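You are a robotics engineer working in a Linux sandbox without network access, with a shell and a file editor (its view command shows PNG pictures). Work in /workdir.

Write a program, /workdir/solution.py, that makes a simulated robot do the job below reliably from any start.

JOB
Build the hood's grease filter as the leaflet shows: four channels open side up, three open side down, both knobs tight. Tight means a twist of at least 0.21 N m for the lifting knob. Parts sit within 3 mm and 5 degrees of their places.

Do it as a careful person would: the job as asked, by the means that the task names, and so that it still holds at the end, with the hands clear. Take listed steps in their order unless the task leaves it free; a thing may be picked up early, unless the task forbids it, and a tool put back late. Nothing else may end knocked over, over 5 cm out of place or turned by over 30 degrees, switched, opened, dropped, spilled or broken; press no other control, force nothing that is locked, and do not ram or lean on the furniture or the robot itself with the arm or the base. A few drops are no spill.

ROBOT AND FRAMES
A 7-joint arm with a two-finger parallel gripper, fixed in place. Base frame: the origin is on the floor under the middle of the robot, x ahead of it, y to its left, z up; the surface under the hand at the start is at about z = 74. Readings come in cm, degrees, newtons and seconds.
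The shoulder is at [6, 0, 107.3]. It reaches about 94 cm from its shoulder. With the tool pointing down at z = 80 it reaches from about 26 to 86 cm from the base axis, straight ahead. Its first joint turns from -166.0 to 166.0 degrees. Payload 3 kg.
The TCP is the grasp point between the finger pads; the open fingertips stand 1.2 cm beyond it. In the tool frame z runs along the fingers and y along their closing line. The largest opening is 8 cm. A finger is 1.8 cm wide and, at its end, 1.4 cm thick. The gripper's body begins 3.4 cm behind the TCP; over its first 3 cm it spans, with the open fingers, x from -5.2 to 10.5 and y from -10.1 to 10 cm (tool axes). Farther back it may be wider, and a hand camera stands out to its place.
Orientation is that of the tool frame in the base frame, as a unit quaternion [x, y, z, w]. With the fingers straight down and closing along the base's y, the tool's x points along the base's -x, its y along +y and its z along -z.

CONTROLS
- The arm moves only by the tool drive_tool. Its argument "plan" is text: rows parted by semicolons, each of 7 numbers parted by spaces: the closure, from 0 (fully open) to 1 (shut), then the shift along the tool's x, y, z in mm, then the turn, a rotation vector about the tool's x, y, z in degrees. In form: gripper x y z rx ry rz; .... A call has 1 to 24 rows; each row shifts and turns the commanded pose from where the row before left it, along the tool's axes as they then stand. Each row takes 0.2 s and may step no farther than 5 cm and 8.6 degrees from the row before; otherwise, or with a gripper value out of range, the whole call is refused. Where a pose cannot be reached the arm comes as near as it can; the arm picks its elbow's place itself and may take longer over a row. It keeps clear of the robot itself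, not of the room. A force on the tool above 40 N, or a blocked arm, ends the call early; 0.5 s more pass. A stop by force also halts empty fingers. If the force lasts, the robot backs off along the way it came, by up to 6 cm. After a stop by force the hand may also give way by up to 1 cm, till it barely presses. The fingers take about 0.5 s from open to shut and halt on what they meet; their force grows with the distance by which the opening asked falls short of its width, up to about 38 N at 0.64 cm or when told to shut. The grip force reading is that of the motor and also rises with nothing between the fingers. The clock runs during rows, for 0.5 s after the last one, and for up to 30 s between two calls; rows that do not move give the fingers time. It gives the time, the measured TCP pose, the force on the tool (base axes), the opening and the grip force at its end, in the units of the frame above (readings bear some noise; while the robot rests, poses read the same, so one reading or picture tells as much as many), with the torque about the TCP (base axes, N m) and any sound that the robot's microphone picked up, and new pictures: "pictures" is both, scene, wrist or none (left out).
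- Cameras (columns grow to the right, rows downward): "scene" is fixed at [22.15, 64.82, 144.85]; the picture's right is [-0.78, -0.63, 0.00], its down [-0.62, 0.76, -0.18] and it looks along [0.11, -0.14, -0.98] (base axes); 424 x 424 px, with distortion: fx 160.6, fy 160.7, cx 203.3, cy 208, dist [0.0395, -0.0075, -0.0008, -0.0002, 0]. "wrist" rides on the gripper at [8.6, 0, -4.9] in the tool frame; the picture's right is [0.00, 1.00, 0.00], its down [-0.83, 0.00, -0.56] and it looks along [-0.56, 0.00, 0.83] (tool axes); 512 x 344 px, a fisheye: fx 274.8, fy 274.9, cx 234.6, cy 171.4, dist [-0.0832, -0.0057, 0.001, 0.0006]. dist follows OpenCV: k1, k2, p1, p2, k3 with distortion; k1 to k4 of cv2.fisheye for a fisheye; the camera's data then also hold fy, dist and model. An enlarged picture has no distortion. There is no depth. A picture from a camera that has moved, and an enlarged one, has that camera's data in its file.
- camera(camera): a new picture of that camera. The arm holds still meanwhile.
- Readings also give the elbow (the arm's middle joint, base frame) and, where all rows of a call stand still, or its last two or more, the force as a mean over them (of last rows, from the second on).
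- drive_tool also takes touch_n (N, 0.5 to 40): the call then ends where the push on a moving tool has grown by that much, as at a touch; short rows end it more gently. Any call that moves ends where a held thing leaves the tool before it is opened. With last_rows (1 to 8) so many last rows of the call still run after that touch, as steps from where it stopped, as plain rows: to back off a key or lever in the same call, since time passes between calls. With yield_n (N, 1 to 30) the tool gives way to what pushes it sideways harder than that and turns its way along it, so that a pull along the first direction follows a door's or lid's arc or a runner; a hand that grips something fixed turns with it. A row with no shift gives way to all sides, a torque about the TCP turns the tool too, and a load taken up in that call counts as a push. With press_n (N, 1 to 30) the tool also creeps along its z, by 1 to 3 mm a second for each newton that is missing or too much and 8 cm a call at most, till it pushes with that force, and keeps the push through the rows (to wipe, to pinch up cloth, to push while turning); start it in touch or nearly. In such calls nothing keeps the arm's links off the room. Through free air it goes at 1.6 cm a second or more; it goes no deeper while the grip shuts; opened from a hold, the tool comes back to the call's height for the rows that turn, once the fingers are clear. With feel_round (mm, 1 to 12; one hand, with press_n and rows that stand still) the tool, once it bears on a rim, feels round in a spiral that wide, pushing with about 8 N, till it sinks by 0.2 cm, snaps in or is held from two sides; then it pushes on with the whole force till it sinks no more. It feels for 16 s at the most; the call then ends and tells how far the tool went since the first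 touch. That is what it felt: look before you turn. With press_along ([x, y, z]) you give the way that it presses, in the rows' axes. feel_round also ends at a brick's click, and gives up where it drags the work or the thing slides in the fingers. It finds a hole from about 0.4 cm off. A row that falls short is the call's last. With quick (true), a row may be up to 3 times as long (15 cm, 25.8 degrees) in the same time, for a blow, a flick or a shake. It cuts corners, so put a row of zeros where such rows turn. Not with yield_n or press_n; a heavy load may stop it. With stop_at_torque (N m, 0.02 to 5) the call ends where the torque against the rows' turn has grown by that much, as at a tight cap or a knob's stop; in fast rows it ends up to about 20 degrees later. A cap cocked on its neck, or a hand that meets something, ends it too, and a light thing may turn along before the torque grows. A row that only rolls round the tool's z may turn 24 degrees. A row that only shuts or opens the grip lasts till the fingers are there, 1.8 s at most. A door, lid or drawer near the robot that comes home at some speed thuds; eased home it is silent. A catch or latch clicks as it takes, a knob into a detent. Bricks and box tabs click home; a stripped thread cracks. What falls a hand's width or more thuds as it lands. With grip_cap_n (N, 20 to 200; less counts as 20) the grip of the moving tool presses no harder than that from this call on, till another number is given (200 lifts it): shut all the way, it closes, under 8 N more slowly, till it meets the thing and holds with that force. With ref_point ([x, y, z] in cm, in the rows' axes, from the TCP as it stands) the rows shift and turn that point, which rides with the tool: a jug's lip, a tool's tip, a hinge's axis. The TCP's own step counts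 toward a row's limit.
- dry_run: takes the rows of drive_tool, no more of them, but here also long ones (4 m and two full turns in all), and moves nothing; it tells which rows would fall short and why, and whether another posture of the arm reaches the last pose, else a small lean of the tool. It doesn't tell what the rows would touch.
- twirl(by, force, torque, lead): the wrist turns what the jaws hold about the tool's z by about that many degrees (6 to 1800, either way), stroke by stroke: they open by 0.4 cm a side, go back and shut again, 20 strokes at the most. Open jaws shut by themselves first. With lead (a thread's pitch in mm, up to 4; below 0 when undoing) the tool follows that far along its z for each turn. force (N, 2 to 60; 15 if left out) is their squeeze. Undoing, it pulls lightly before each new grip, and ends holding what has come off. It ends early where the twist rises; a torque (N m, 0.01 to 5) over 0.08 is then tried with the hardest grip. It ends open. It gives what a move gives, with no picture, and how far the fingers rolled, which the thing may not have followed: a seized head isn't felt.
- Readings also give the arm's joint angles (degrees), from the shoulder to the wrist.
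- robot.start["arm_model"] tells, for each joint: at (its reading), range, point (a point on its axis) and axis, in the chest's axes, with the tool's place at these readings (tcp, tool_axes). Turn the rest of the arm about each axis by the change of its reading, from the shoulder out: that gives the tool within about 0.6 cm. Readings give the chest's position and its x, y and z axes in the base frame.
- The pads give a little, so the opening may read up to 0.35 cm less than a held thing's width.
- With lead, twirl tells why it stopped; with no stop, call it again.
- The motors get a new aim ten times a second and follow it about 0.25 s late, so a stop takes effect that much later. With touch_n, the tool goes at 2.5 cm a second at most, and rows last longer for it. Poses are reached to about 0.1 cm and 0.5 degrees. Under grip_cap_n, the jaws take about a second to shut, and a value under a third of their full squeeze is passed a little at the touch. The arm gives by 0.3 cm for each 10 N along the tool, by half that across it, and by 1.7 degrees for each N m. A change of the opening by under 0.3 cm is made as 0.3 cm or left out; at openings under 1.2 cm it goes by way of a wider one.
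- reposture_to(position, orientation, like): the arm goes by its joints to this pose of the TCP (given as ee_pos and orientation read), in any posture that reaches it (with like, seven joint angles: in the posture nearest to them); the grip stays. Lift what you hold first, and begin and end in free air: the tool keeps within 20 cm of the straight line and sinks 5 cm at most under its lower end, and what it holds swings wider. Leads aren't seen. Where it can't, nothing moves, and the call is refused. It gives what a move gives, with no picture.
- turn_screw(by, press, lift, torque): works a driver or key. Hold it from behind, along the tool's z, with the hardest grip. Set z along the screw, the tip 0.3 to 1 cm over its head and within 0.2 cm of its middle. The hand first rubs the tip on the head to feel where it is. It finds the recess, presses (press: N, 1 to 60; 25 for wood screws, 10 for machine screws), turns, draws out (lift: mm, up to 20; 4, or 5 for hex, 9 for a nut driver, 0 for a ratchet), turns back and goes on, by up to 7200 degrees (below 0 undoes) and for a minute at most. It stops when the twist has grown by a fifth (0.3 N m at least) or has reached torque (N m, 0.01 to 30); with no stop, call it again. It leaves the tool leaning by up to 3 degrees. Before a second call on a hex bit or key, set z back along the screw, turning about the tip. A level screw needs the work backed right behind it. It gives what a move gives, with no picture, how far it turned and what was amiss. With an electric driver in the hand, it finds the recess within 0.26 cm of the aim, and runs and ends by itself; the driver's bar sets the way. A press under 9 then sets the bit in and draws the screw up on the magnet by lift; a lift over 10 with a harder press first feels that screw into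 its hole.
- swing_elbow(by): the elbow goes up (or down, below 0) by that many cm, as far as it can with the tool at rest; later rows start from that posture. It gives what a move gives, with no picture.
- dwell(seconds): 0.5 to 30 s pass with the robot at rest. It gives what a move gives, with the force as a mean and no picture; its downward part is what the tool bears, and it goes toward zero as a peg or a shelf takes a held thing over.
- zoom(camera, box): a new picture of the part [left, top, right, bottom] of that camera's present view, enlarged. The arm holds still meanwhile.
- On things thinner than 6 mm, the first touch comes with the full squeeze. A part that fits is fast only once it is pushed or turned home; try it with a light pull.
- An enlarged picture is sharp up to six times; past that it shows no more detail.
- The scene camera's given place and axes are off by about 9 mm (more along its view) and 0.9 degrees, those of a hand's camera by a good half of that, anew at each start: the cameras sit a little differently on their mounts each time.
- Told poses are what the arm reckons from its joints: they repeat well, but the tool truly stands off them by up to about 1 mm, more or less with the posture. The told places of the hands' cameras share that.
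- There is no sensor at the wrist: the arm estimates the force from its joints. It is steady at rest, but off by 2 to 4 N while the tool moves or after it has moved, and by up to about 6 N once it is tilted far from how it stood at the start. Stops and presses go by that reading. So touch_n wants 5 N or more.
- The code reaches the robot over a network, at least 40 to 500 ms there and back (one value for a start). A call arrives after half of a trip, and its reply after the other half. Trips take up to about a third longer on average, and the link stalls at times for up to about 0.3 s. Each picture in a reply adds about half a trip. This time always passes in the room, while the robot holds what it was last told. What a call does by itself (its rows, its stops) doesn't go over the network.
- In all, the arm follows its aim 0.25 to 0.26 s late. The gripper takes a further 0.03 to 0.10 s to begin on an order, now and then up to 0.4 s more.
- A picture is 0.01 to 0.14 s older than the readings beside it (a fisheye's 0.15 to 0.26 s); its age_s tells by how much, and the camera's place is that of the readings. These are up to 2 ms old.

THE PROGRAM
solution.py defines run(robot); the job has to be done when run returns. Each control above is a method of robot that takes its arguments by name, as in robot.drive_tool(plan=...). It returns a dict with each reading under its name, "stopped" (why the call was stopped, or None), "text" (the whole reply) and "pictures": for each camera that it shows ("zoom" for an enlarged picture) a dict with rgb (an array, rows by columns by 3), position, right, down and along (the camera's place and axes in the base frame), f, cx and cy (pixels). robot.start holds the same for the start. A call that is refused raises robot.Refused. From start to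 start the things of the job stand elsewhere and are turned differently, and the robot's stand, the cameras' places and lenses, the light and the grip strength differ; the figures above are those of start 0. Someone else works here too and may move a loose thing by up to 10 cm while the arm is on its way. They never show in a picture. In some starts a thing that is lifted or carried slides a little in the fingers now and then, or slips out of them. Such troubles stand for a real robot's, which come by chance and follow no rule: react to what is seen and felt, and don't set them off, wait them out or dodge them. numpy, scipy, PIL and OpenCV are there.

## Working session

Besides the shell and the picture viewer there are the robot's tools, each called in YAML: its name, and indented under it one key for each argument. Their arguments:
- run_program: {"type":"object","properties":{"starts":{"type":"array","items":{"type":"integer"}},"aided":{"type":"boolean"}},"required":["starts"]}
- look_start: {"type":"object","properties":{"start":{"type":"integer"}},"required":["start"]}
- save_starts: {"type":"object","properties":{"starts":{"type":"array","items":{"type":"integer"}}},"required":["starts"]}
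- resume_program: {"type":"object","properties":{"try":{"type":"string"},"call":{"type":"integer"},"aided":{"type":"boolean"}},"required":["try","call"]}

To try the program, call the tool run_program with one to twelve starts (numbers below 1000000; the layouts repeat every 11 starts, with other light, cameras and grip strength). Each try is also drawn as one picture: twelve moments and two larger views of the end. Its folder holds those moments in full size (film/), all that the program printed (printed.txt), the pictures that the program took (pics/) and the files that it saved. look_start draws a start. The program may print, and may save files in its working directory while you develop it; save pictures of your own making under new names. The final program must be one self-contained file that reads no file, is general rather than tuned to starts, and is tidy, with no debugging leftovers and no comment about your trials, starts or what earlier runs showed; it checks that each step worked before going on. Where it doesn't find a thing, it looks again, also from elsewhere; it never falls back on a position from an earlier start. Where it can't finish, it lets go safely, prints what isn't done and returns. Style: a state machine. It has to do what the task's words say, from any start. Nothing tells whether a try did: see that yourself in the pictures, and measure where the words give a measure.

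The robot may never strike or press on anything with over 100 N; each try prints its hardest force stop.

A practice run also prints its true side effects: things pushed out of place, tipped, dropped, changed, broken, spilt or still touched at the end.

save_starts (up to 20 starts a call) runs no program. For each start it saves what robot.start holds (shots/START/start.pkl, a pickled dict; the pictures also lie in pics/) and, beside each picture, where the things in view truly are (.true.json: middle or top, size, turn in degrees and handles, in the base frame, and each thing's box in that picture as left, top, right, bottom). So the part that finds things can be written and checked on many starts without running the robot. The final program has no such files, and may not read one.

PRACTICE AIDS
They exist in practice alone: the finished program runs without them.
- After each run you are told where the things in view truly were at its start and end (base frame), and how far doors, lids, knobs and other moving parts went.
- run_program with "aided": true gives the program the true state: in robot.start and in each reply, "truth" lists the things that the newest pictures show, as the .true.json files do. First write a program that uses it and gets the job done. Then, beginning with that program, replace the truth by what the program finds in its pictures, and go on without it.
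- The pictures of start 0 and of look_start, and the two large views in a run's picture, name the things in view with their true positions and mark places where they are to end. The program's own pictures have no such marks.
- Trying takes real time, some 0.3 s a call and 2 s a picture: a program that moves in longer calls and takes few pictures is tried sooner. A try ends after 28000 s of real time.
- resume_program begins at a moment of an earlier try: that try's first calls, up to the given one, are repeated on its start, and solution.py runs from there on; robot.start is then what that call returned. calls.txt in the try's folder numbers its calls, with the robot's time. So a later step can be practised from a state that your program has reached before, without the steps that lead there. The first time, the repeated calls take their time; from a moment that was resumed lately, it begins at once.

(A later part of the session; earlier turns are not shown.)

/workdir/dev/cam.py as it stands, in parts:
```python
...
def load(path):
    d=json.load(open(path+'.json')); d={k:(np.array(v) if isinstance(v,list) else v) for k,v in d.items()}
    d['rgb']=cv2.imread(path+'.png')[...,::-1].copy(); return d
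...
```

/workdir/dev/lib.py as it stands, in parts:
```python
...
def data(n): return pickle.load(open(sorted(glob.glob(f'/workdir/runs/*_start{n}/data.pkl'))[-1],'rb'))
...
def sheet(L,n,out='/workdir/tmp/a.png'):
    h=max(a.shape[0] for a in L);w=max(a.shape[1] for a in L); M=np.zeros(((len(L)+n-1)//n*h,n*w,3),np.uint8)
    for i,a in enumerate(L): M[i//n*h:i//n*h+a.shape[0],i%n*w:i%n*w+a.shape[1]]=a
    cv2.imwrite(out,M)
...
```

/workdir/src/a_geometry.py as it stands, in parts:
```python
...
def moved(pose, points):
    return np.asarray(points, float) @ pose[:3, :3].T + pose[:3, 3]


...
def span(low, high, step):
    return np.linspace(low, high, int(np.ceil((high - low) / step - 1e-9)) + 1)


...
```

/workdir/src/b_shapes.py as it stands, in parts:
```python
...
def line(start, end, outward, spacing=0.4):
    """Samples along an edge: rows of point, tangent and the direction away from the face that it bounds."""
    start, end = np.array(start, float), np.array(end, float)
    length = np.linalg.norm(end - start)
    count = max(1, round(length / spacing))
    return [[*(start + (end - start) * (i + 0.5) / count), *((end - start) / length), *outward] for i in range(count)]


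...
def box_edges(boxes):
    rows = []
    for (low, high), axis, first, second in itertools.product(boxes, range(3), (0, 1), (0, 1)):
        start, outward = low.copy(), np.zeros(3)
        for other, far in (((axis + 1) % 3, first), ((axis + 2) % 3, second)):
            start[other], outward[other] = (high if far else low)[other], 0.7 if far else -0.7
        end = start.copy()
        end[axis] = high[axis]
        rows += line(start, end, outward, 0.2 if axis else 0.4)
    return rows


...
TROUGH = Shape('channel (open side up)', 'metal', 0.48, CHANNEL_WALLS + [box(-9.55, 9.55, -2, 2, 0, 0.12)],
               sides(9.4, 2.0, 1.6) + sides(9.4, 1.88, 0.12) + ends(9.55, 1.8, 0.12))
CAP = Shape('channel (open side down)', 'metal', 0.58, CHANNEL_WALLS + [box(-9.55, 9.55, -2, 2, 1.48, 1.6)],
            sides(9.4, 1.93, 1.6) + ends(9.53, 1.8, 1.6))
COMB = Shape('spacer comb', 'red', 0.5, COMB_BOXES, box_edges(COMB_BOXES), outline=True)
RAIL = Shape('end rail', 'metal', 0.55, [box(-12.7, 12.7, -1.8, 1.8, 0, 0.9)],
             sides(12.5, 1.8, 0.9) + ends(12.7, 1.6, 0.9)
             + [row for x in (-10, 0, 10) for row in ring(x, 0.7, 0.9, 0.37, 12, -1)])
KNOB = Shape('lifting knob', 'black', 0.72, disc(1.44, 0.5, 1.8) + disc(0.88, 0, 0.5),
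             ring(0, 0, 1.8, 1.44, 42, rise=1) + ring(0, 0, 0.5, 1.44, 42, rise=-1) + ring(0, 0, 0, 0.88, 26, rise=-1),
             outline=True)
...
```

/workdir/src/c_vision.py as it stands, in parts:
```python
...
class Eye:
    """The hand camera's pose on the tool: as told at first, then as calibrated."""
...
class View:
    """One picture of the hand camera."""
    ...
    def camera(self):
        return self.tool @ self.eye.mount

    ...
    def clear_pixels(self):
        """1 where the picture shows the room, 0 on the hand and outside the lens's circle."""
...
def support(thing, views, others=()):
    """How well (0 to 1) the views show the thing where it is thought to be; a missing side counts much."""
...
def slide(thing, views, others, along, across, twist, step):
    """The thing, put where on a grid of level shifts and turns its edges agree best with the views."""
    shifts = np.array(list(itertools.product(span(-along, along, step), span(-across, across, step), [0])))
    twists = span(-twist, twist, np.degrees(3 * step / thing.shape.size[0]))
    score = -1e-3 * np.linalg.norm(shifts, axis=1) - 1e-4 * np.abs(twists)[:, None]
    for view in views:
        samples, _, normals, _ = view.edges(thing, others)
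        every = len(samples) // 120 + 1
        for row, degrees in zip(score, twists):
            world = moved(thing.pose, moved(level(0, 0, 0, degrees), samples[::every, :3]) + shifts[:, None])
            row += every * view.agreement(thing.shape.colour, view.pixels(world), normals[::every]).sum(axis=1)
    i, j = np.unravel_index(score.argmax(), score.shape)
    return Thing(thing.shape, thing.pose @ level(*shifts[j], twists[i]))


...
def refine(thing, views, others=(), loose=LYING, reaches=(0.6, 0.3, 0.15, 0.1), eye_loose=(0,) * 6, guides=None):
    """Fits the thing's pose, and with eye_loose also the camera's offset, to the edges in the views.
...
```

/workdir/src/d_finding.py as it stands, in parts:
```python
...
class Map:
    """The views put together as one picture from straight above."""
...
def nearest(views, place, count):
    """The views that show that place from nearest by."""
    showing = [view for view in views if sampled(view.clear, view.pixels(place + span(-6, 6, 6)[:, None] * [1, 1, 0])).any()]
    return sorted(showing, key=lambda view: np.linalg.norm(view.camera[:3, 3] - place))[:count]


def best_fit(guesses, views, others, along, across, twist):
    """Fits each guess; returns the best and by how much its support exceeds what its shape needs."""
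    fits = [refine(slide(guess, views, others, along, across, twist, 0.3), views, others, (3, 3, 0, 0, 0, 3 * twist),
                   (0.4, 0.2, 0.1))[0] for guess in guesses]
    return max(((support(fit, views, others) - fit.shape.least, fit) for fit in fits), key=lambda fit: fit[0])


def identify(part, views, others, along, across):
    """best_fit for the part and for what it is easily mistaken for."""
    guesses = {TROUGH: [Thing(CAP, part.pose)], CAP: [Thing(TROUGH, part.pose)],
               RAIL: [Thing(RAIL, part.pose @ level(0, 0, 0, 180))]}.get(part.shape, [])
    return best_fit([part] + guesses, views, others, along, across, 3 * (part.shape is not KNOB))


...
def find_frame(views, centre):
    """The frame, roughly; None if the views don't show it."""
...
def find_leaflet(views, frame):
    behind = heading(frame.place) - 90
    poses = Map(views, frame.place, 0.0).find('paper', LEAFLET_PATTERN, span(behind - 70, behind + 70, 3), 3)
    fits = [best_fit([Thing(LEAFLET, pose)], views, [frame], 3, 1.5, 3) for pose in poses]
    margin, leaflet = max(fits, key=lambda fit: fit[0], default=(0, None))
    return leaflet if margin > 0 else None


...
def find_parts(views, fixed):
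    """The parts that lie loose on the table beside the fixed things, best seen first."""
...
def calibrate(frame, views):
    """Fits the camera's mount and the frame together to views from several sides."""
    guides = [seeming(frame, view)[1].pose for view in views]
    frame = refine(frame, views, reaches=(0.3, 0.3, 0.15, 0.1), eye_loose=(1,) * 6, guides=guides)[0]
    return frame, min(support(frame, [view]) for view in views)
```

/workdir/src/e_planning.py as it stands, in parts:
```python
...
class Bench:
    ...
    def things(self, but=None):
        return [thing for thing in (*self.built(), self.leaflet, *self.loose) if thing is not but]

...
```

```bash
cd /workdir && cat src/f_arm.py src/g_job.py; cat dev/rec.py dev/lib.py
```

```text
# ---------------------------------------------------------------- driving the arm

class Arm:
    """Moves the tool through poses given in the base frame, and keeps track of what the motors aim at."""

    def __init__(self, robot):
        self.robot, self.eye, self.opening = robot, Eye(robot.start), 8.0
        self.note(robot.start)
        self.aim = self.tool

    def note(self, reply):
        self.reply, self.tool, self.gap = reply, tool_pose(reply), reply['finger_gap']
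        return reply

    def follow(self, poses, opening=None, step=4.5, rest=3, look=False, **options):
        """Drives through the poses; returns False if the move was stopped."""
        self.opening = self.opening if opening is None else opening
        rows, last = [], self.aim
        for pose in poses:
            shift, turn = pose[:3, 3] - last[:3, 3], turn_of(inverse(last) @ pose)
            count = int(max(1, np.ceil(np.linalg.norm(shift) / step), np.ceil(np.linalg.norm(turn) / 8)))
            rows += [[*(10 * shift / count @ last[:3, :3] @ turned(turn * k / count)), *(turn / count)]
                     for k in range(count)]
            last = pose
        rows += [[0] * 6] * rest
        for first in range(0, len(rows), 24):
            if look and first + 24 >= len(rows):
                options['pictures'] = 'wrist'
            plan = '; '.join(' '.join(f'{value:.3f}' for value in (1 - self.opening / 8, *row))
                             for row in rows[first:first + 24])
            if self.note(self.robot.drive_tool(plan=plan, **options))['stopped']:
                self.aim = self.tool
                return False
        shift, turn = self.miss(last)
        self.aim = self.tool if np.linalg.norm(shift) > 0.3 or np.linalg.norm(turn) > 1.5 else last
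        return True

    def go(self, pose, **options):
        """Drives straight to the pose, and corrects the reckoned aim a little by where the tool arrives."""
        arrived = self.follow([pose], **options)
        self.aim = self.beside(self.aim, 0.3, *self.miss(self.aim))
        return arrived

    def miss(self, pose):
        return self.tool[:3, 3] - pose[:3, 3], turn_of(self.tool @ inverse(pose))

    @staticmethod
    def beside(pose, share, shift, turn):
        return pose_of(pose[:3, 3] + share * shift, turned(share * turn) @ pose[:3, :3])

    def settle(self, pose, within, length=0):
        """Works the tool onto the pose, in small steps, until a part of that length would lie right at both ends."""
        self.go(pose)
        for _ in range(8):
            ends = [[-length / 2, 0, 0], [length / 2, 0, 0]]
            if np.linalg.norm((moved(self.tool, ends) - moved(pose, ends))[:, :2], axis=1).max() < within:
                break
            self.follow([self.beside(self.aim, -0.6, *self.miss(pose))], rest=2)
        self.aim = pose

    def lower(self, by, step=0.4, look=False):
        """Goes straight down until the tool touches something; returns whether it did."""
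        start = self.aim
        touched = not self.go(raised(start, -by), touch_n=7, step=step, look=look)
        if touched and np.linalg.norm(self.miss(start)[0][:2]) < 0.3:
            self.aim = raised(start, self.tool[2, 3] - start[2, 3])
        return touched

    def grip(self, opening):
        self.follow([], opening=opening, rest=4)
        return self.gap

    def look(self):
        if 'wrist' not in self.reply['pictures']:
            self.follow([], rest=1, look=True)
        return View(self.eye, self.reply)

    def tidy_elbow(self):
        """Brings the elbow back up if it has drifted to one side."""
        sideways = (np.array(self.reply['elbow']) - SHOULDER) @ direction(azimuth(self.tool[:3, 3]) + 90)
        if abs(sideways) > 7:
            self.note(self.robot.swing_elbow(by=15))
            self.aim = self.tool


# ---------------------------------------------------------------- the job

class State(enum.Enum):
    FIND_FRAME, SURVEY, CHOOSE, DRAW_OUT, PICK, CARRY, INSERT, PUT_DOWN, TIGHTEN, VERIFY, FINISH, END = range(12)


TORQUE = 0.28


class Job:
    """The state machine. Each state is the method of that name, and returns the state that comes next."""

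    def __init__(self, robot):
        self.arm = Arm(robot)
        self.bench = Bench(self.arm.eye)
        self.plan = self.held = None
        self.setbacks = 0

    def run(self):
        state = State.FIND_FRAME
        while state is not State.END:
            log('==', state.name, len(self.bench.filled)) #D
            state = getattr(self, state.name.lower())()
            if self.setbacks > 12 and state is not State.END:
                state = State.FINISH

    def setback(self, what, state):
        print(f'{what}; trying again')
        log('SETBACK', what) #D
        self.setbacks += 1
        return state

    # ------------------------------------------------------------ moves shared by the states

    def travel(self, goal, opening=None, look=True):
        """Goes over the things to the pose; returns whether it got there."""
        arm = self.arm
        poses = Room(self.bench.things()).route(arm.aim, goal, max(arm.gap, opening or 0), self.held)
        if poses is None: log('NO ROUTE') #D
        return poses is not None and arm.follow(poses, opening, look=look)

    def rise(self, look=True):
        return self.arm.go(cruising(self.arm.aim), look=look)

    def sweep(self, azimuths, distance=36):
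        """Views from high up, along an arc round the robot."""
        views = []
        for degrees in azimuths:
            pose = tool_at(np.r_[SHOULDER[:2] + distance * direction(degrees)[:2], TABLE + 29, 180, 0, 0])
            self.arm.follow(map(tool_at, waypoints([stance(self.arm.aim), stance(pose)])), 8.0, look=True)
            views.append(self.arm.look())
        return views

    def holding(self):
        return abs(self.arm.gap - HANDLING[self.held.shape].width) < 0.12

    def in_hand(self):
        return Thing(self.held.shape, self.arm.tool @ self.held.pose)

    def measure_held(self, view):
        """Fits how the part sits in the fingers; returns its support."""
        play = (0, 0, 0.5, 0, 0, 0) if self.held.shape is KNOB else (0.5, 0.05, 0.4, 0.7, 4.0, 0.5)
        part = slide(self.in_hand(), [view], (), 2.4 * play[0], 0, 0, 0.1)
        part, doubt = refine(part, [view], loose=play, reaches=(0.4, 0.2, 0.1))
        log('held', (inverse(self.plan.grip), inverse(view.tool) @ part.pose), support(part, [view])) #D
        self.held = Thing(part.shape, inverse(view.tool) @ part.pose)
        return support(part, [view])

    def track_frame(self, view):
        """Follows small shifts of the frame; returns whether it is still there."""
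        frame, *seated = self.bench.built()
        others = seated + ([self.in_hand()] if self.held else [])
        frame, doubt = refine(frame, [view], others, loose=(0.15, 0.15, 0, 0, 0, 0.4), reaches=(0.3, 0.15, 0.1))
        log('frame', (self.bench.frame.pose, frame.pose), support(frame, [view], others)) #D
        if support(frame, [view], others) < 0.35:
            return False
        self.bench.frame = frame
        return True

    def look_again(self, part):
        """Updates a loose part from the present view; returns it, or None if it isn't there."""
        loose = self.bench.loose
        margin, seen = identify(part, [self.arm.look()], self.bench.things(part), 1.5, 0.9)
        log('again', seen.shape.name, (part.pose, seen.pose), margin) #D
        loose.remove(part)
        loose += [seen] * int(margin > 0)
        return seen if margin > 0 else None

    # ------------------------------------------------------------ states

    def find_frame(self):
        """Finds the frame and the leaflet, and calibrates the camera on the frame."""
        arm, bench, views = self.arm, self.bench, []
        start, ahead = arm.tool[:3, 3], azimuth(arm.tool[:3, 3])
        for offsets in ((-25, 0, 25), (50, 75, -50, -75)):
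            views += self.sweep(np.clip(ahead + np.array(offsets), -150, 150))
            if frame := find_frame(views, start):
                break
        else:
            return self.setback('The frame is not in sight', State.FIND_FRAME)
        bench.frame, bench.leaflet = frame, find_leaflet(views, frame)
        if not bench.leaflet:
            return self.setback('The leaflet is not in sight', State.FIND_FRAME)
        views = []
        for twist, height, back in ((180, 19, 4.5), (90, 19, 4.5), (135, 11, 1), (225, 11, 1), (270, 19, 4.5),
                                    (360, 19, 4.5), (315, 11, 1)):
            if self.travel(tool_at(np.r_[frame.place + height * UP, twist, 0, 0]) @ level(back, 0, 0, 0)):
                views.append(arm.look())
        bench.frame, quality = calibrate(frame, views)
        log('calibrated', bench.frame.pose, quality, len(views), (arm.eye.told, arm.eye.mount)) #D
        if quality < 0.55:
            arm.eye.mount = arm.eye.told
            return self.setback('The views of the frame disagree', State.FIND_FRAME)
        return State.SURVEY

    def survey(self):
        """Finds the loose parts."""
        bench = self.bench
        self.arm.go(raised(self.arm.aim, 0))
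        middle = azimuth(bench.frame.place)
        self.travel(tool_at(np.r_[SHOULDER[:2] + 36 * direction(middle)[:2], TABLE + 20, 180, 0, 0]), 8.0, False)
        views = self.sweep(middle + np.arange(-50, 51, 25))
        bench.leaflet = find_leaflet(views, bench.frame) or bench.leaflet
        bench.loose = find_parts(views, [bench.frame, bench.leaflet])
        log('parts', *[f'{p.shape.name[-5:]}{p.place[:2].round(1)}' for p in bench.loose]) #D
        bench.widen()
        return State.CHOOSE

    def choose(self):
        bench = self.bench
        if not bench.open_seats():
            return State.FINISH
        if not bench.due_parts():
            return self.setback(f'No {bench.open_seats()[0].shape.name} is in sight', State.SURVEY)
        self.arm.tidy_elbow()
        self.plan = bench.best_plan()
        return State.PICK if self.plan else State.DRAW_OUT

    def draw_out(self):
        """Presses a fingertip on a part that can't be taken where it lies, and draws it to where it can."""
        arm, bench = self.arm, self.bench
        for part in bench.due_parts():
            if draw := bench.best_draw(part):
                break
        else:
            return self.setback('No part that is due can be reached', State.SURVEY)
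        tool, shift = draw
        log('draw', stance(tool), shift[:3, 3]) #D
        if not self.travel(cruising(tool), 0.0):
            return self.setback('The way to a part is blocked', State.SURVEY)
        seen = self.look_again(part)
        if not seen:
            return self.setback(f'The {part.shape.name} is not where it was', State.SURVEY)
        tool = level(*(seen.place - part.place), 0) @ tool
        arm.lower(arm.aim[2, 3] - tool[2, 3] - 2, step=0.5)
        arm.settle(raised(tool, 2), 0.15)
        if arm.lower(2.6):
            log('pressed', arm.tool[2, 3] - tool[2, 3], arm.reply['wrist_force']) #D
            arm.go(shift @ arm.aim, step=0.5, press_n=7, press_along=list(-UP @ arm.tool[:3, :3]))
            log('drawn', arm.tool[2, 3] - tool[2, 3], arm.reply['wrist_force'], arm.reply['stopped']) #D
            seen.pose = shift @ seen.pose
            arm.aim = arm.tool
        self.rise()
        if not self.look_again(seen):
            return self.setback(f'The {part.shape.name} did not follow', State.SURVEY)
        return State.CHOOSE

    def pick(self):
        arm, bench, plan = self.arm, self.bench, self.plan
        part, shape, how = plan.part, plan.part.shape, HANDLING[plan.part.shape]
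        spin = level(0, 0, 0, plan.spin)
        if not self.travel(cruising(part.pose @ spin @ plan.grip), how.gap):
            return self.setback('The way to a part is blocked', State.SURVEY)
        for height in (3.5, 0):
            part = self.look_again(part)
            if not part:
                self.rise(look=False)
                return self.setback(f'The {shape.name} is not where it was', State.SURVEY)
            tool = part.pose @ spin @ plan.grip
            if (part.shape is not shape or abs(turn_of(inverse(plan.part.pose) @ part.pose)[2]) > 20
                    or Room(bench.things(part)).ease(tool, how.gap) < -0.1):
                self.rise(look=False)
                return State.CHOOSE
            arm.settle(raised(tool, arm.aim[2, 3] - tool[2, 3]), 0.15 if height else 0.06)
            if arm.lower(arm.aim[2, 3] - tool[2, 3] - height, look=height > 0) and arm.tool[2, 3] > tool[2, 3] + 0.25:
                self.rise(look=False)
                return self.setback(f'The fingers met something over the {shape.name}', State.SURVEY)
        bench.loose.remove(part)
        self.held = Thing(shape, inverse(arm.tool) @ part.pose @ spin)
        arm.grip(0.0)
        log('gripped', arm.gap, arm.reply['grasp_force'], (inverse(plan.grip), self.held.pose)) #D
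        if not self.holding():
            self.held = None
            arm.grip(how.gap)
            self.rise(look=False)
            return self.setback(f'The fingers missed the {shape.name}', State.SURVEY)
        arm.go(raised(arm.aim, 2), step=0.7, rest=0)
        self.rise()
        if not self.holding():
            return self.lost()
        self.measure_held(arm.look())
        return State.CARRY if plan.seat else State.PUT_DOWN

    def lost(self):
        name, self.held = self.held.shape.name, None
        log('LOST', self.arm.tool, self.arm.reply['stopped']) #D
        self.arm.look() #D
        self.rise() #D
        return self.setback(f'The {name} slipped out of the fingers', State.SURVEY)

    def seating_pose(self):
        return self.bench.frame.pose @ self.plan.seat.pose @ level(0, 0, 0, self.plan.turn) @ inverse(self.held.pose)

    def carry(self):
        """Brings the part over its seat, and there looks at it and at the frame together."""
        ahead = 5.0 * (self.held.shape is not KNOB)
        tool = self.bench.frame.pose @ self.plan.seat.pose @ level(0, 0, 0, self.plan.turn) @ self.plan.grip
        arrived = self.travel(cruising(tool @ level(ahead, 0, 0, 0)))
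        if not self.holding():
            return self.lost()
        if not arrived:
            return self.setback('The way to the frame is blocked', State.PUT_DOWN)
        view = self.arm.look()
        self.measure_held(view)
        if not self.track_frame(view):
            return self.setback('The frame is not where it was', State.PUT_DOWN)
        return State.INSERT

    def insert(self):
        arm, seat = self.arm, self.plan.seat
        how, tool = HANDLING[seat.shape], self.seating_pose()
        depth = how.entry - seat.place[2]
        arm.go(cruising(tool), rest=0)
        touched = arm.lower(CRUISE - tool[2, 3] - depth, step=0.5)
        if not touched:
            arm.settle(raised(tool, depth), 0.045, seat.shape.size[0])
            touched = arm.lower(depth + 0.9, look=True)
        if not self.holding():
            return self.lost()
        short = arm.tool[2, 3] - tool[2, 3]
        log('inserted', seat.shape.name, seat.place, touched, short, (tool, arm.tool), arm.reply['wrist_force']) #D
        self.arm.look() #D
        if short > (1.05 if seat.shape is KNOB else 0.3):
            self.rise(look=False)
            return self.setback(f'The {seat.shape.name} did not go in', State.CARRY)
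        self.held = None
        if seat.shape is KNOB:
            return State.TIGHTEN
        arm.grip(how.gap)
        return State.VERIFY

    def tighten(self):
        arm = self.arm
        tool = self.bench.frame.pose @ self.plan.seat.pose @ level(0, 0, 0, self.plan.turn) @ self.plan.grip
        for by in (360, *[720] * 6):
            reply = arm.note(arm.robot.twirl(by=by, lead=1.0, force=15, torque=TORQUE))
            log('twirl', (tool, arm.tool), reply['text'].split('fingers rolled')[-1].replace('\n', ' ')) #D
            arm.aim, arm.opening = arm.tool, arm.gap
            if reply['stopped']:
                break
            arm.go(tool)
        return State.VERIFY

    def verify(self):
        self.rise()
        view, seat = self.arm.look(), self.plan.seat
        self.track_frame(view)
        others = self.bench.built()
        part = refine(Thing(seat.shape, self.bench.frame.pose @ seat.pose), [view], others, (0.2, 0.3, 0.3, 3, 2, 2), (0.4, 0.2, 0.1))[0]
        log('verify', (self.bench.frame.pose @ seat.pose, part.pose), support(part, [view], others)) #D
        self.bench.filled.append(seat)
        return State.CHOOSE

    def put_down(self):
        arm, bench = self.arm, self.bench
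        part = bench.parking(self.held, arm.tool[:3, 3])
        tool = part.pose @ inverse(self.held.pose)
        self.travel(cruising(tool), look=False)
        arm.lower(CRUISE - tool[2, 3] + 0.5)
        arm.grip(HANDLING[part.shape].gap)
        self.held = None
        bench.loose.append(part)
        self.rise(look=False)
        return State.CHOOSE

    def finish(self):
        arm = self.arm
        self.rise(look=False)
        if self.bench.frame:
            self.travel(tool_at(np.r_[self.bench.frame.place + 19 * UP, 180, 0, 0]) @ level(6, 0, 0, 0), 8.0)
        print('filled', len(self.bench.filled))
        return State.END


def run(robot):
    robot = Recorder(robot) #D
    try: #D
        Job(robot).run() #D
    finally: #D
        robot.save() #D
    return #D
    Job(robot).run()

import pickle, time, traceback
LOG = []; CALLS = []
def fmt(v):
    if isinstance(v, tuple) and len(v) == 2 and all(getattr(a, 'shape', None) == (4, 4) for a in v): return 'd' + fmt(inverse(v[0]) @ v[1])
    if getattr(v, 'shape', None) == (4, 4): return fmt(np.r_[v[:3, 3], turn_of(v)])
    if isinstance(v, (np.ndarray, list)): return '[' + ' '.join('%.2f' % a for a in np.ravel(v)) + ']'
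    if isinstance(v, (float, np.floating)): return '%.2f' % v
    return str(v)
def log(*a): LOG.append('%d ' % len(CALLS) + ' '.join(map(fmt, a)))
class Recorder:
    def __init__(s, robot): s.r = robot; s.start = robot.start; s.Refused = robot.Refused; s.t0 = time.time()
    def __getattr__(s, name):
        def call(**k):
            import sys
            f = sys._getframe(1); job = None; names = []
            while f:
                if type(f.f_locals.get('self')).__name__ == 'Job': job = f.f_locals['self']; names.append(f.f_code.co_name)
                f = f.f_back
            r = getattr(s.r, name)(**k); b = job.bench if job else None
            T = lambda t: t and (t.shape.name, t.pose.copy())
            st = job and dict(state=names[::-1], mount=job.arm.eye.mount, frame=T(b.frame), leaflet=T(b.leaflet), loose=[T(t) for t in b.loose], filled=[T(t) for t in b.filled], held=T(job.held),
                              plan=job.plan and (T(job.plan.part), job.plan.grip, T(job.plan.seat), job.plan.turn))
            CALLS.append((name, k, r, st))
            if r['stopped'] and 'as much as was asked' not in r['stopped']: log('STOP', name, r['stopped'][:150])
            if 'sound' in r['text'] or 'heard' in r['text']: log('SOUND', [l for l in r['text'].split('\n') if 'sound' in l or 'heard' in l][0])
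            if 'out of reach' in r['text']: log('REACH', [l for l in r['text'].split('\n') if 'out of reach' in l][0])
            return r
        return call
    def save(s):
        log('real time', time.time() - s.t0, 'robot time', CALLS[-1][2].get('time_s') if CALLS else 0, traceback.format_exc())
        open('log.txt', 'w').write('\n'.join(LOG) + '\n'); pickle.dump((s.start, CALLS), open('data.pkl', 'wb'))
import glob,pickle,sys,time,os
import numpy as np
np.set_printoptions(suppress=True,linewidth=200,precision=3)
for f in sorted(glob.glob('/workdir/src/[a-x]_*.py')): exec(compile(open(f).read(),f,'exec'))
def data(n): return pickle.load(open(sorted(glob.glob(f'/workdir/runs/*_start{n}/data.pkl'))[-1],'rb'))
def draw(view,things,others=(),sc=2,mask=True):
    im=view.rgb.copy()
    if mask: im[...,2]+=60*(1-view.clear)
    im=cv2.resize(np.clip(im,0,255).astype(np.uint8)[...,::-1],None,fx=sc,fy=sc,interpolation=cv2.INTER_CUBIC)
    for t in things:
        _,px,n,_=view.edges(t,[o for o in others if o is not t])
        ag=view.agreement(t.shape.colour,px[:,None]+n[:,None]*np.array([-1.,0,1])[:,None],n[:,None]).max(1) if len(px) else []
        for (u,v),a in zip((px+.5)*sc-.5,ag): cv2.circle(im,(int(round(u)),int(round(v))),1,(0,255,0) if a>.4 else (255,0,255),-1)
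    return im
def sheet(L,n,out='/workdir/tmp/a.png'):
    h=max(a.shape[0] for a in L);w=max(a.shape[1] for a in L); M=np.zeros(((len(L)+n-1)//n*h,n*w,3),np.uint8)
    for i,a in enumerate(L): M[i//n*h:i//n*h+a.shape[0],i%n*w:i%n*w+a.shape[1]]=a
    cv2.imwrite(out,M)
def show(p): return np.r_[p[:3,3],turn_of(p)].round(2)
SH={s.name:s for s in (FRAME,LEAFLET,TROUGH,CAP,COMB,RAIL,KNOB)}
def TH(t): return t and Thing(SH[t[0]],t[1])
class Run:
    def __init__(s,name):
        s.dir=sorted(glob.glob(f'/workdir/runs/{name}*'))[-1]; s.start,s.calls=pickle.load(open(s.dir+'/data.pkl','rb')); s.eye=Eye(s.start); s.eye.mount=s.calls[-1][3]['mount']
    def r(s,n): return s.calls[n-1][2]
    def st(s,n): return s.calls[min(n-1,len(s.calls)-1)][3]
    def view(s,n): return View(s.eye,s.r(n))
    def pics(s,a=1,b=10**6): return [n for n in range(a,min(b,len(s.calls))+1) if 'wrist' in s.r(n).get('pictures',{})]
    def held(s,n,k=0):
        h=TH(s.st(n+k)['held']); return h and Thing(h.shape,tool_pose(s.r(n))@h.pose)
    def built(s,n):
        F=TH(s.st(n)['frame']); return [F]+[Thing(t.shape,F.pose@t.pose) for t in map(TH,s.st(n)['filled'])]
    def raw(s,n,sc=1):
        im=cv2.resize(s.r(n)['pictures']['wrist']['rgb'][...,::-1],None,fx=sc,fy=sc,interpolation=cv2.INTER_CUBIC); cv2.putText(im,'%d %s'%(n,s.st(n)['state'][1]),(4,16),0,.55,(0,255,255),1); return im
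```

View /workdir/start0/pics/000_scene.png

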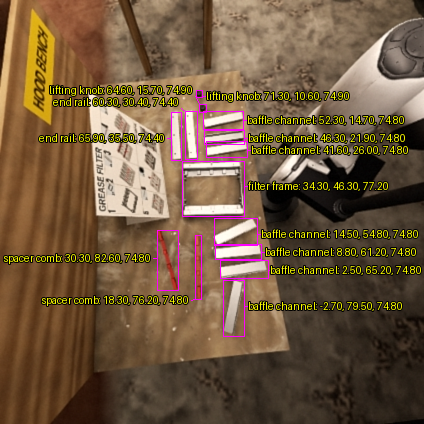

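```bash
cd /workdir && ls runs; ls runs/012_start20 | head -20; cat runs/012_start20/log.txt | cut -c1-170 | tail -60; cat dev/t6.py dev/t3.py dev/t5.py
```

```text
002_start1
003_start9
004_start9
005_start9
006_start9
007_start9
008_start11
008_start12
008_start13
008_start14
008_start15
008_start16
008_start17
008_start18
008_start19
008_start20
008_start21
009_start14
009_start15
009_start16
009_start18
009_start19
009_start21
010_start20
011_start20
012_start20
013_start12
013_start14
013_start15
013_start16
calls.txt
data.pkl
film
film.png
log.txt
pics
printed.txt
solution.py
341 == INSERT 11
347 inserted lifting knob [0.00 -10.80 5.00] True 1.23 d[-0.07 0.00 -1.23 0.23 -0.23 0.20] [-1.50 0.20 3.10]
349 SETBACK The lifting knob did not go in
349 == CARRY 11
350 held d[0.65 -0.04 -0.23 -0.38 0.87 -0.00] 0.92 [0.23 0.04 0.11 0.94 2.49 0.60]
350 frame d[-0.02 -0.00 0.00 0.00 0.00 0.06] 0.72 [0.04 0.15 0.00 0.00 0.00 0.30]
350 == INSERT 11
355 inserted lifting knob [0.00 -10.80 5.00] True 1.21 d[-0.03 0.00 -1.21 0.00 -0.37 -0.10] [-1.00 1.70 0.90]
357 SETBACK The lifting knob did not go in
357 == CARRY 11
358 held d[0.66 -0.04 -0.23 -0.37 0.44 -0.00] 0.89 [0.23 0.04 0.12 0.94 2.53 0.60]
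358 frame d[-0.01 0.00 0.00 0.00 0.00 0.04] 0.71 [0.04 0.15 0.00 0.00 0.00 0.30]
358 == INSERT 11
363 inserted lifting knob [0.00 -10.80 5.00] True 1.19 d[-0.04 0.05 -1.19 -0.13 -0.09 -0.11] [-0.60 2.00 2.60]
365 SETBACK The lifting knob did not go in
365 == CARRY 11
366 held d[0.68 -0.04 -0.24 -0.37 0.08 -0.00] 0.92 [0.23 0.04 0.12 0.94 2.51 0.60]
366 frame d[0.03 -0.00 0.00 0.00 0.00 0.01] 0.70 [0.04 0.15 0.00 0.00 0.00 0.30]
366 == INSERT 11
371 inserted lifting knob [0.00 -10.80 5.00] True 1.20 d[0.03 -0.00 -1.20 -0.19 -0.09 -0.05] [1.10 0.90 0.90]
373 SETBACK The lifting knob did not go in
373 == CARRY 11
374 held d[0.72 -0.04 -0.25 -0.36 -0.31 -0.00] 0.92 [0.22 0.04 0.12 0.94 2.52 0.60]
374 frame d[0.05 -0.00 0.00 0.00 0.00 0.09] 0.73 [0.04 0.15 0.00 0.00 0.00 0.30]
374 == INSERT 11
381 inserted lifting knob [0.00 -10.80 5.00] True 1.18 d[-0.04 0.02 -1.18 0.19 0.25 0.40] [-0.40 2.10 1.10]
383 SETBACK The lifting knob did not go in
383 == CARRY 11
384 held d[0.75 -0.03 -0.26 -0.35 -0.76 0.00] 0.91 [0.22 0.04 0.12 0.95 2.57 0.60]
384 frame d[-0.06 0.00 0.00 0.00 0.00 0.02] 0.69 [0.04 0.15 0.00 0.00 0.00 0.30]
384 == INSERT 11
390 inserted lifting knob [0.00 -10.80 5.00] True 1.17 d[0.04 0.01 -1.17 0.06 0.26 0.01] [-0.30 0.20 0.00]
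392 SETBACK The lifting knob did not go in
392 == CARRY 11
393 held d[0.78 -0.03 -0.27 -0.34 -0.96 0.00] 0.91 [0.22 0.04 0.12 0.95 2.59 0.60]
393 frame d[0.00 -0.00 0.00 0.00 0.00 0.04] 0.72 [0.04 0.15 0.00 0.00 0.00 0.30]
393 == INSERT 11
398 inserted lifting knob [0.00 -10.80 5.00] True 1.14 d[0.03 0.02 -1.14 -0.30 -0.26 -0.06] [-0.50 0.10 -0.70]
400 SETBACK The lifting knob did not go in
400 == CARRY 11
401 held d[0.79 -0.03 -0.27 -0.33 -1.32 0.00] 0.92 [0.21 0.04 0.12 0.95 2.59 0.60]
401 frame d[-0.01 0.00 0.00 0.00 0.00 0.01] 0.70 [0.04 0.15 0.00 0.00 0.00 0.30]
401 == INSERT 11
413 inserted lifting knob [0.00 -10.80 5.00] True 1.13 d[0.04 0.03 -1.13 -0.12 0.00 0.10] [-0.10 2.70 1.80]
415 SETBACK The lifting knob did not go in
415 == CARRY 11
416 held d[0.80 -0.03 -0.27 -0.34 -1.37 0.00] 0.92 [0.21 0.04 0.11 0.95 2.59 0.60]
416 frame d[-0.03 0.00 0.00 0.00 0.00 -0.02] 0.72 [0.04 0.15 0.00 0.00 0.00 0.30]
416 == INSERT 11
422 inserted lifting knob [0.00 -10.80 5.00] True 1.14 d[0.04 -0.05 -1.14 -0.01 0.00 0.08] [-0.90 -0.60 1.40]
424 SETBACK The lifting knob did not go in
424 == CARRY 11
425 held d[0.81 -0.03 -0.27 -0.39 -1.29 0.00] 0.90 [0.20 0.04 0.11 0.95 2.63 0.60]
425 frame d[0.03 -0.00 0.00 0.00 0.00 0.05] 0.73 [0.04 0.15 0.00 0.00 0.00 0.30]
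425 == INSERT 11
435 inserted lifting knob [0.00 -10.80 5.00] True 1.12 d[0.02 0.04 -1.12 -0.12 0.13 -0.02] [-2.00 3.00 3.00]
437 SETBACK The lifting knob did not go in
437 == FINISH 11
439 real time 808.94 robot time 871.30 NoneType: None

exec(open('/workdir/dev/t7.py').read())
class E: pass
L=[]
for n in W:
    m,F,Lf,P=world(n); eye=E(); eye.mount=m; B=Bench(eye); B.frame,B.leaflet,B.loose=F,Lf,P; B.widen(); out=[]; ex=[]; drawn=list(P); t0=time.time()
    at=upright(*F.place[:2],CRUISE,azimuth(F.place)+180)
    def go(goal,held=None):
        global at
        goal=raised(goal,CRUISE-goal[2,3]); r=Room(B.things()).route(at,goal,HANDLING[B.open_seats()[0].shape].gap,held)
        if r is None: out.append('NOROUTE')
        else: ex.extend(r)
        at=goal
    while B.open_seats():
        pl=B.best_plan()
        if pl is None:
            for p in B.due_parts():
                d=B.best_draw(p)
                if d: break
            else: out.append('STUCK'); break
            out.append('[draw %s %.0f lean %.0f tw %.0f s%.0f]'%(p.shape.name[-6:],np.linalg.norm(d[1][:3,3]),np.hypot(*stance(d[0])[4:]),stance(d[0])[3],moved(inverse(p.pose),d[0][:3,3])[0])); go(d[0])
            at=d[1]@at; q=Thing(p.shape,d[1]@p.pose); B.loose=[q if a is p else a for a in B.loose]; drawn.append(q); continue
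        e=Room(B.things(pl.part)).ease(pl.part.pose@level(0,0,0,pl.spin)@pl.grip,HANDLING[pl.part.shape].gap)
        go(pl.part.pose@level(0,0,0,pl.spin)@pl.grip); B.loose.remove(pl.part); held=Thing(pl.part.shape,inverse(pl.grip))
        if pl.seat is None:
            q=B.parking(held,pl.part.place); out.append('[park]'); go(q.pose@pl.grip,held); B.loose.append(q); drawn.append(q); continue
        t=F.pose@pl.seat.pose@level(0,0,0,pl.turn)@pl.grip; go(t@level(5,0,0,0),held); go(t,held)
        out.append('%.1f'%e); B.filled.append(pl.seat)
    print(n,'%.1fs'%(time.time()-t0),*out); L.append(plot([F,Lf]+drawn,str(n),ex))
sheet(L,3)
exec(open('/workdir/dev/lib.py').read())
def topview(V,c,things,leaf=None):
    m=Map(V,c,1.3,things[:2]); im=np.clip((m.images['metal']-.3)*400,0,255).astype(np.uint8); im=np.dstack([im]*3)
    im[...,2]=np.clip(im[...,2]+np.clip(m.images['red']-.12,0,1)*1500,0,255)
    for t in things:
        lo,hi=t.shape.boxes[:,0].min(0),t.shape.boxes[:,1].max(0)
        P=moved(t.pose,[[lo[0],lo[1],0],[hi[0],lo[1],0],[hi[0],hi[1],0],[lo[0],hi[1],0]]); q=((P-m.centre)[:,:2]/m.CELL+250)
        col={TROUGH:(0,255,0),CAP:(255,100,0),RAIL:(0,255,255),COMB:(255,0,255),KNOB:(0,150,255)}.get(t.shape,(255,255,0))
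        cv2.polylines(im,[(q*16).astype(np.int32)],True,col,1,cv2.LINE_AA,4)
        if hasattr(t,'quality'): cv2.putText(im,'%d'%(t.quality*100),q[0].astype(int),0,.35,col,1)
    return im
if __name__=='__main__':
  L=[]
  for n in map(int,sys.argv[1:]):
    D=data(n); eye=Eye(D['start']); V=[View(eye,r) for r in D['survey']]; t0=time.time()
    F=find_frame(V,D['start']['ee_pos']); t1=time.time()
    if F is None: print(n,'no frame'); continue
    q0=support(F,nearest(V,F.place,1))
    if D['cal']: F,q=calibrate(F,[View(eye,r) for r in D['cal']])
    else:
        F,q=calibrate(F,nearest(V,F.place,3))
    for v in V: v.clear=v.clear_pixels()
    t2=time.time(); Lf=find_leaflet(V,F); t3=time.time()
    P=find_parts(V,F,Lf) if Lf else []
    print(n,'%.2f %.2f'%(q0,q),[sum(p.shape is s for p in P) for s in (TROUGH,CAP,COMB,RAIL,KNOB)],np.diff([t0,t1,t2,t3,time.time()]).round(1))
    for s in (TROUGH,CAP,RAIL,COMB,KNOB): print('    ',s.name[-6:],*['/'.join('%d'%(100*a) for a in p.all) for p in P if p.shape is s],end=';')
    print()
    L.append(topview(V,F.place,[F]+[Lf]*bool(Lf)+P,Lf))
  sheet(L,4)
exec(open('/workdir/dev/lib.py').read())
W={}
for n in range(11,22):
    D=data(n); eye=Eye(D['start']); V=[View(eye,r) for r in D['survey']]
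    F=find_frame(V,D['start']['ee_pos'])
    F,q=calibrate(F,[View(eye,r) for r in D['cal']] or nearest(V,F.place,3))
    for v in V: v.clear=v.clear_pixels()
    Lf=find_leaflet(V,F); P=find_parts(V,F,Lf)
    P=[p for st in STEPS for p in [p for p in P if p.shape is st[0].shape][:len(st)]]
    W[n]=(eye.mount,F.pose,Lf.pose,[(p.shape.name,p.pose) for p in P])
pickle.dump(W,open('/workdir/tmp/worlds.pkl','wb'))
```

```bash
cd /workdir && python3 - <<'E'
import re
p='src/c_vision.py'; s=open(p).read()
s=s.replace("""    twists = span(-twist, twist, np.degrees(3 * step / thing.shape.size[0]))""","""    twists = span(-twist, twist, np.degrees(2.5 * step / thing.shape.size[0]))""")
s=s.replace("every = len(samples) // 120 + 1","every = len(samples) // 160 + 1")
open(p,'w').write(s)
p='src/d_finding.py'; s=open(p).read()
a=s.index("def best_fit"); b=s.index("def identify")
s=s[:a]+'''def best_fit(guesses, views, others, along, across, twist):
    """Fits each guess; returns by how much the best one's support exceeds what its shape needs, and that fit."""
    step = max(0.06, 1.5 * np.linalg.norm(views[0].camera[:3, 3] - guesses[0].place) / views[0].focal[0])
    fits = []
    for guess in guesses:
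        if twist:
            guess = slide(guess, views, others, 0, across, twist, step)
        guess = slide(guess, views, others, along, step if twist else across, 0, step)
        fits.append(refine(guess, views, others, (3, 3, 0, 0, 0, 3 * twist), (2 * step, step, 0.1))[0])
    return max(((support(fit, views, others) - fit.shape.least, fit) for fit in fits), key=lambda fit: fit[0])


'''+s[b:]
open(p,'w').write(s)
p='src/b_shapes.py'; s=open(p).read()
s=s.replace("rows += line(start, end, outward, 0.2 if axis else 0.4)","rows += line(start, end, outward, 0.1 if axis else 0.3)")
open(p,'w').write(s)
E
cat > dev/t3.py <<'E'
exec(open('/workdir/dev/lib.py').read())
def topview(V,c,things):
    m=Map(V,c,1.3,things[:2]); im=np.clip((m.images['metal']-.3)*400,0,255).astype(np.uint8); im=np.dstack([im]*3)
    im[...,2]=np.clip(im[...,2]+np.clip(m.images['red']-.12,0,1)*1500,0,255)
    for t in things:
        lo,hi=t.shape.boxes[:,0].min(0),t.shape.boxes[:,1].max(0)
        P=moved(t.pose,[[lo[0],lo[1],0],[hi[0],lo[1],0],[hi[0],hi[1],0],[lo[0],hi[1],0]]); q=((P-m.centre)[:,:2]/m.CELL+250)
        col={TROUGH:(0,255,0),CAP:(255,100,0),RAIL:(0,255,255),COMB:(255,0,255),KNOB:(0,150,255)}.get(t.shape,(255,255,0))
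        cv2.polylines(im,[(q*16).astype(np.int32)],True,col,1,cv2.LINE_AA,4)
    return im
def summary(P,V,fixed):
    return ' | '.join(' '.join('%d'%(100*(support(p,nearest(V,p.place,3),fixed)-s.least)) for p in P if p.shape is s) for s in (TROUGH,CAP,COMB,RAIL,KNOB))
def data8(n): return pickle.load(open(sorted(glob.glob(f'/workdir/runs/00[89]_start{n}/data.pkl'))[-1],'rb'))
if __name__=='__main__':
  L=[]
  for n in map(int,sys.argv[1:]):
    D=data8(n); eye=Eye(D['start']); V=[View(eye,r) for r in D['survey']]; t0=time.time()
    F=find_frame(V,D['start']['ee_pos']); t1=time.time()
    if F is None: print(n,'no frame'); continue
    F,q=calibrate(F,[View(eye,r) for r in D['cal']]+nearest(V,F.place,3))
    for v in V: v.clear=v.clear_pixels()
    t2=time.time(); Lf=find_leaflet(V,F); t3=time.time()
    P=find_parts(V,[F,Lf]) if Lf else []
    print(n,len(V),'%.2f'%q,np.diff([t0,t1,t2,t3,time.time()]).round(1),summary(P,V,[F,Lf]))
    L.append(topview(V,F.place,[F]+[Lf]*bool(Lf)+P))
  sheet(L,4)
E
python3 dev/t3.py 11 12 13 14 15 16 17 18 19 20 21
```

```text
11 6 0.74 [1.3 4.3 0.8 4.6] 42 39 30 13 0 | 34 33 29 | 27 20 | 33 27 | 17 17
12 6 0.76 [1.2 4.1 0.8 4.7] 41 40 33 5 2 | 34 34 33 | 28 22 | 30 22 | 18 11
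13 7 0.83 [1.7 3.8 0.7 4.5] 43 39 27 8 3 | 35 34 29 | 27 28 | 37 16 | 19 17
14 7 0.83 [1.1 1.1 0.8 4.6] 42 41 22 20 | 36 34 33 | 28 24 | 36 29 | 17 16
15 7 0.83 [1.3 1.2 0.8 4.5] 40 39 29 8 | 34 33 30 | 27 22 | 33 25 | 18 17
16 7 0.73 [1.1 1.1 0.7 4.2] 42 38 32 20 | 35 34 31 | 28 27 | 35 24 | 17 17
17 7 0.84 [1.1 3.7 0.8 4.5] 42 42 33 26 | 35 34 34 | 32 29 | 35 19 | 19 18
18 7 0.78 [1.  1.2 0.6 4.6] 43 37 30 22 | 34 33 29 | 27 15 | 33 17 | 17 16
19 7 0.85 [1.2 1.1 0.7 4.4] 44 41 32 21 | 35 35 32 | 30 30 | 36 20 | 18 17
20 7 0.72 [1.8 3.8 0.8 4.4] 41 37 25 15 | 34 34 29 | 27 18 | 35 23 | 17 17
21 7 0.83 [1.1 1.1 0.8 4.4] 43 32 18 10 | 35 34 33 | 29 27 | 37 32 | 17 17
```

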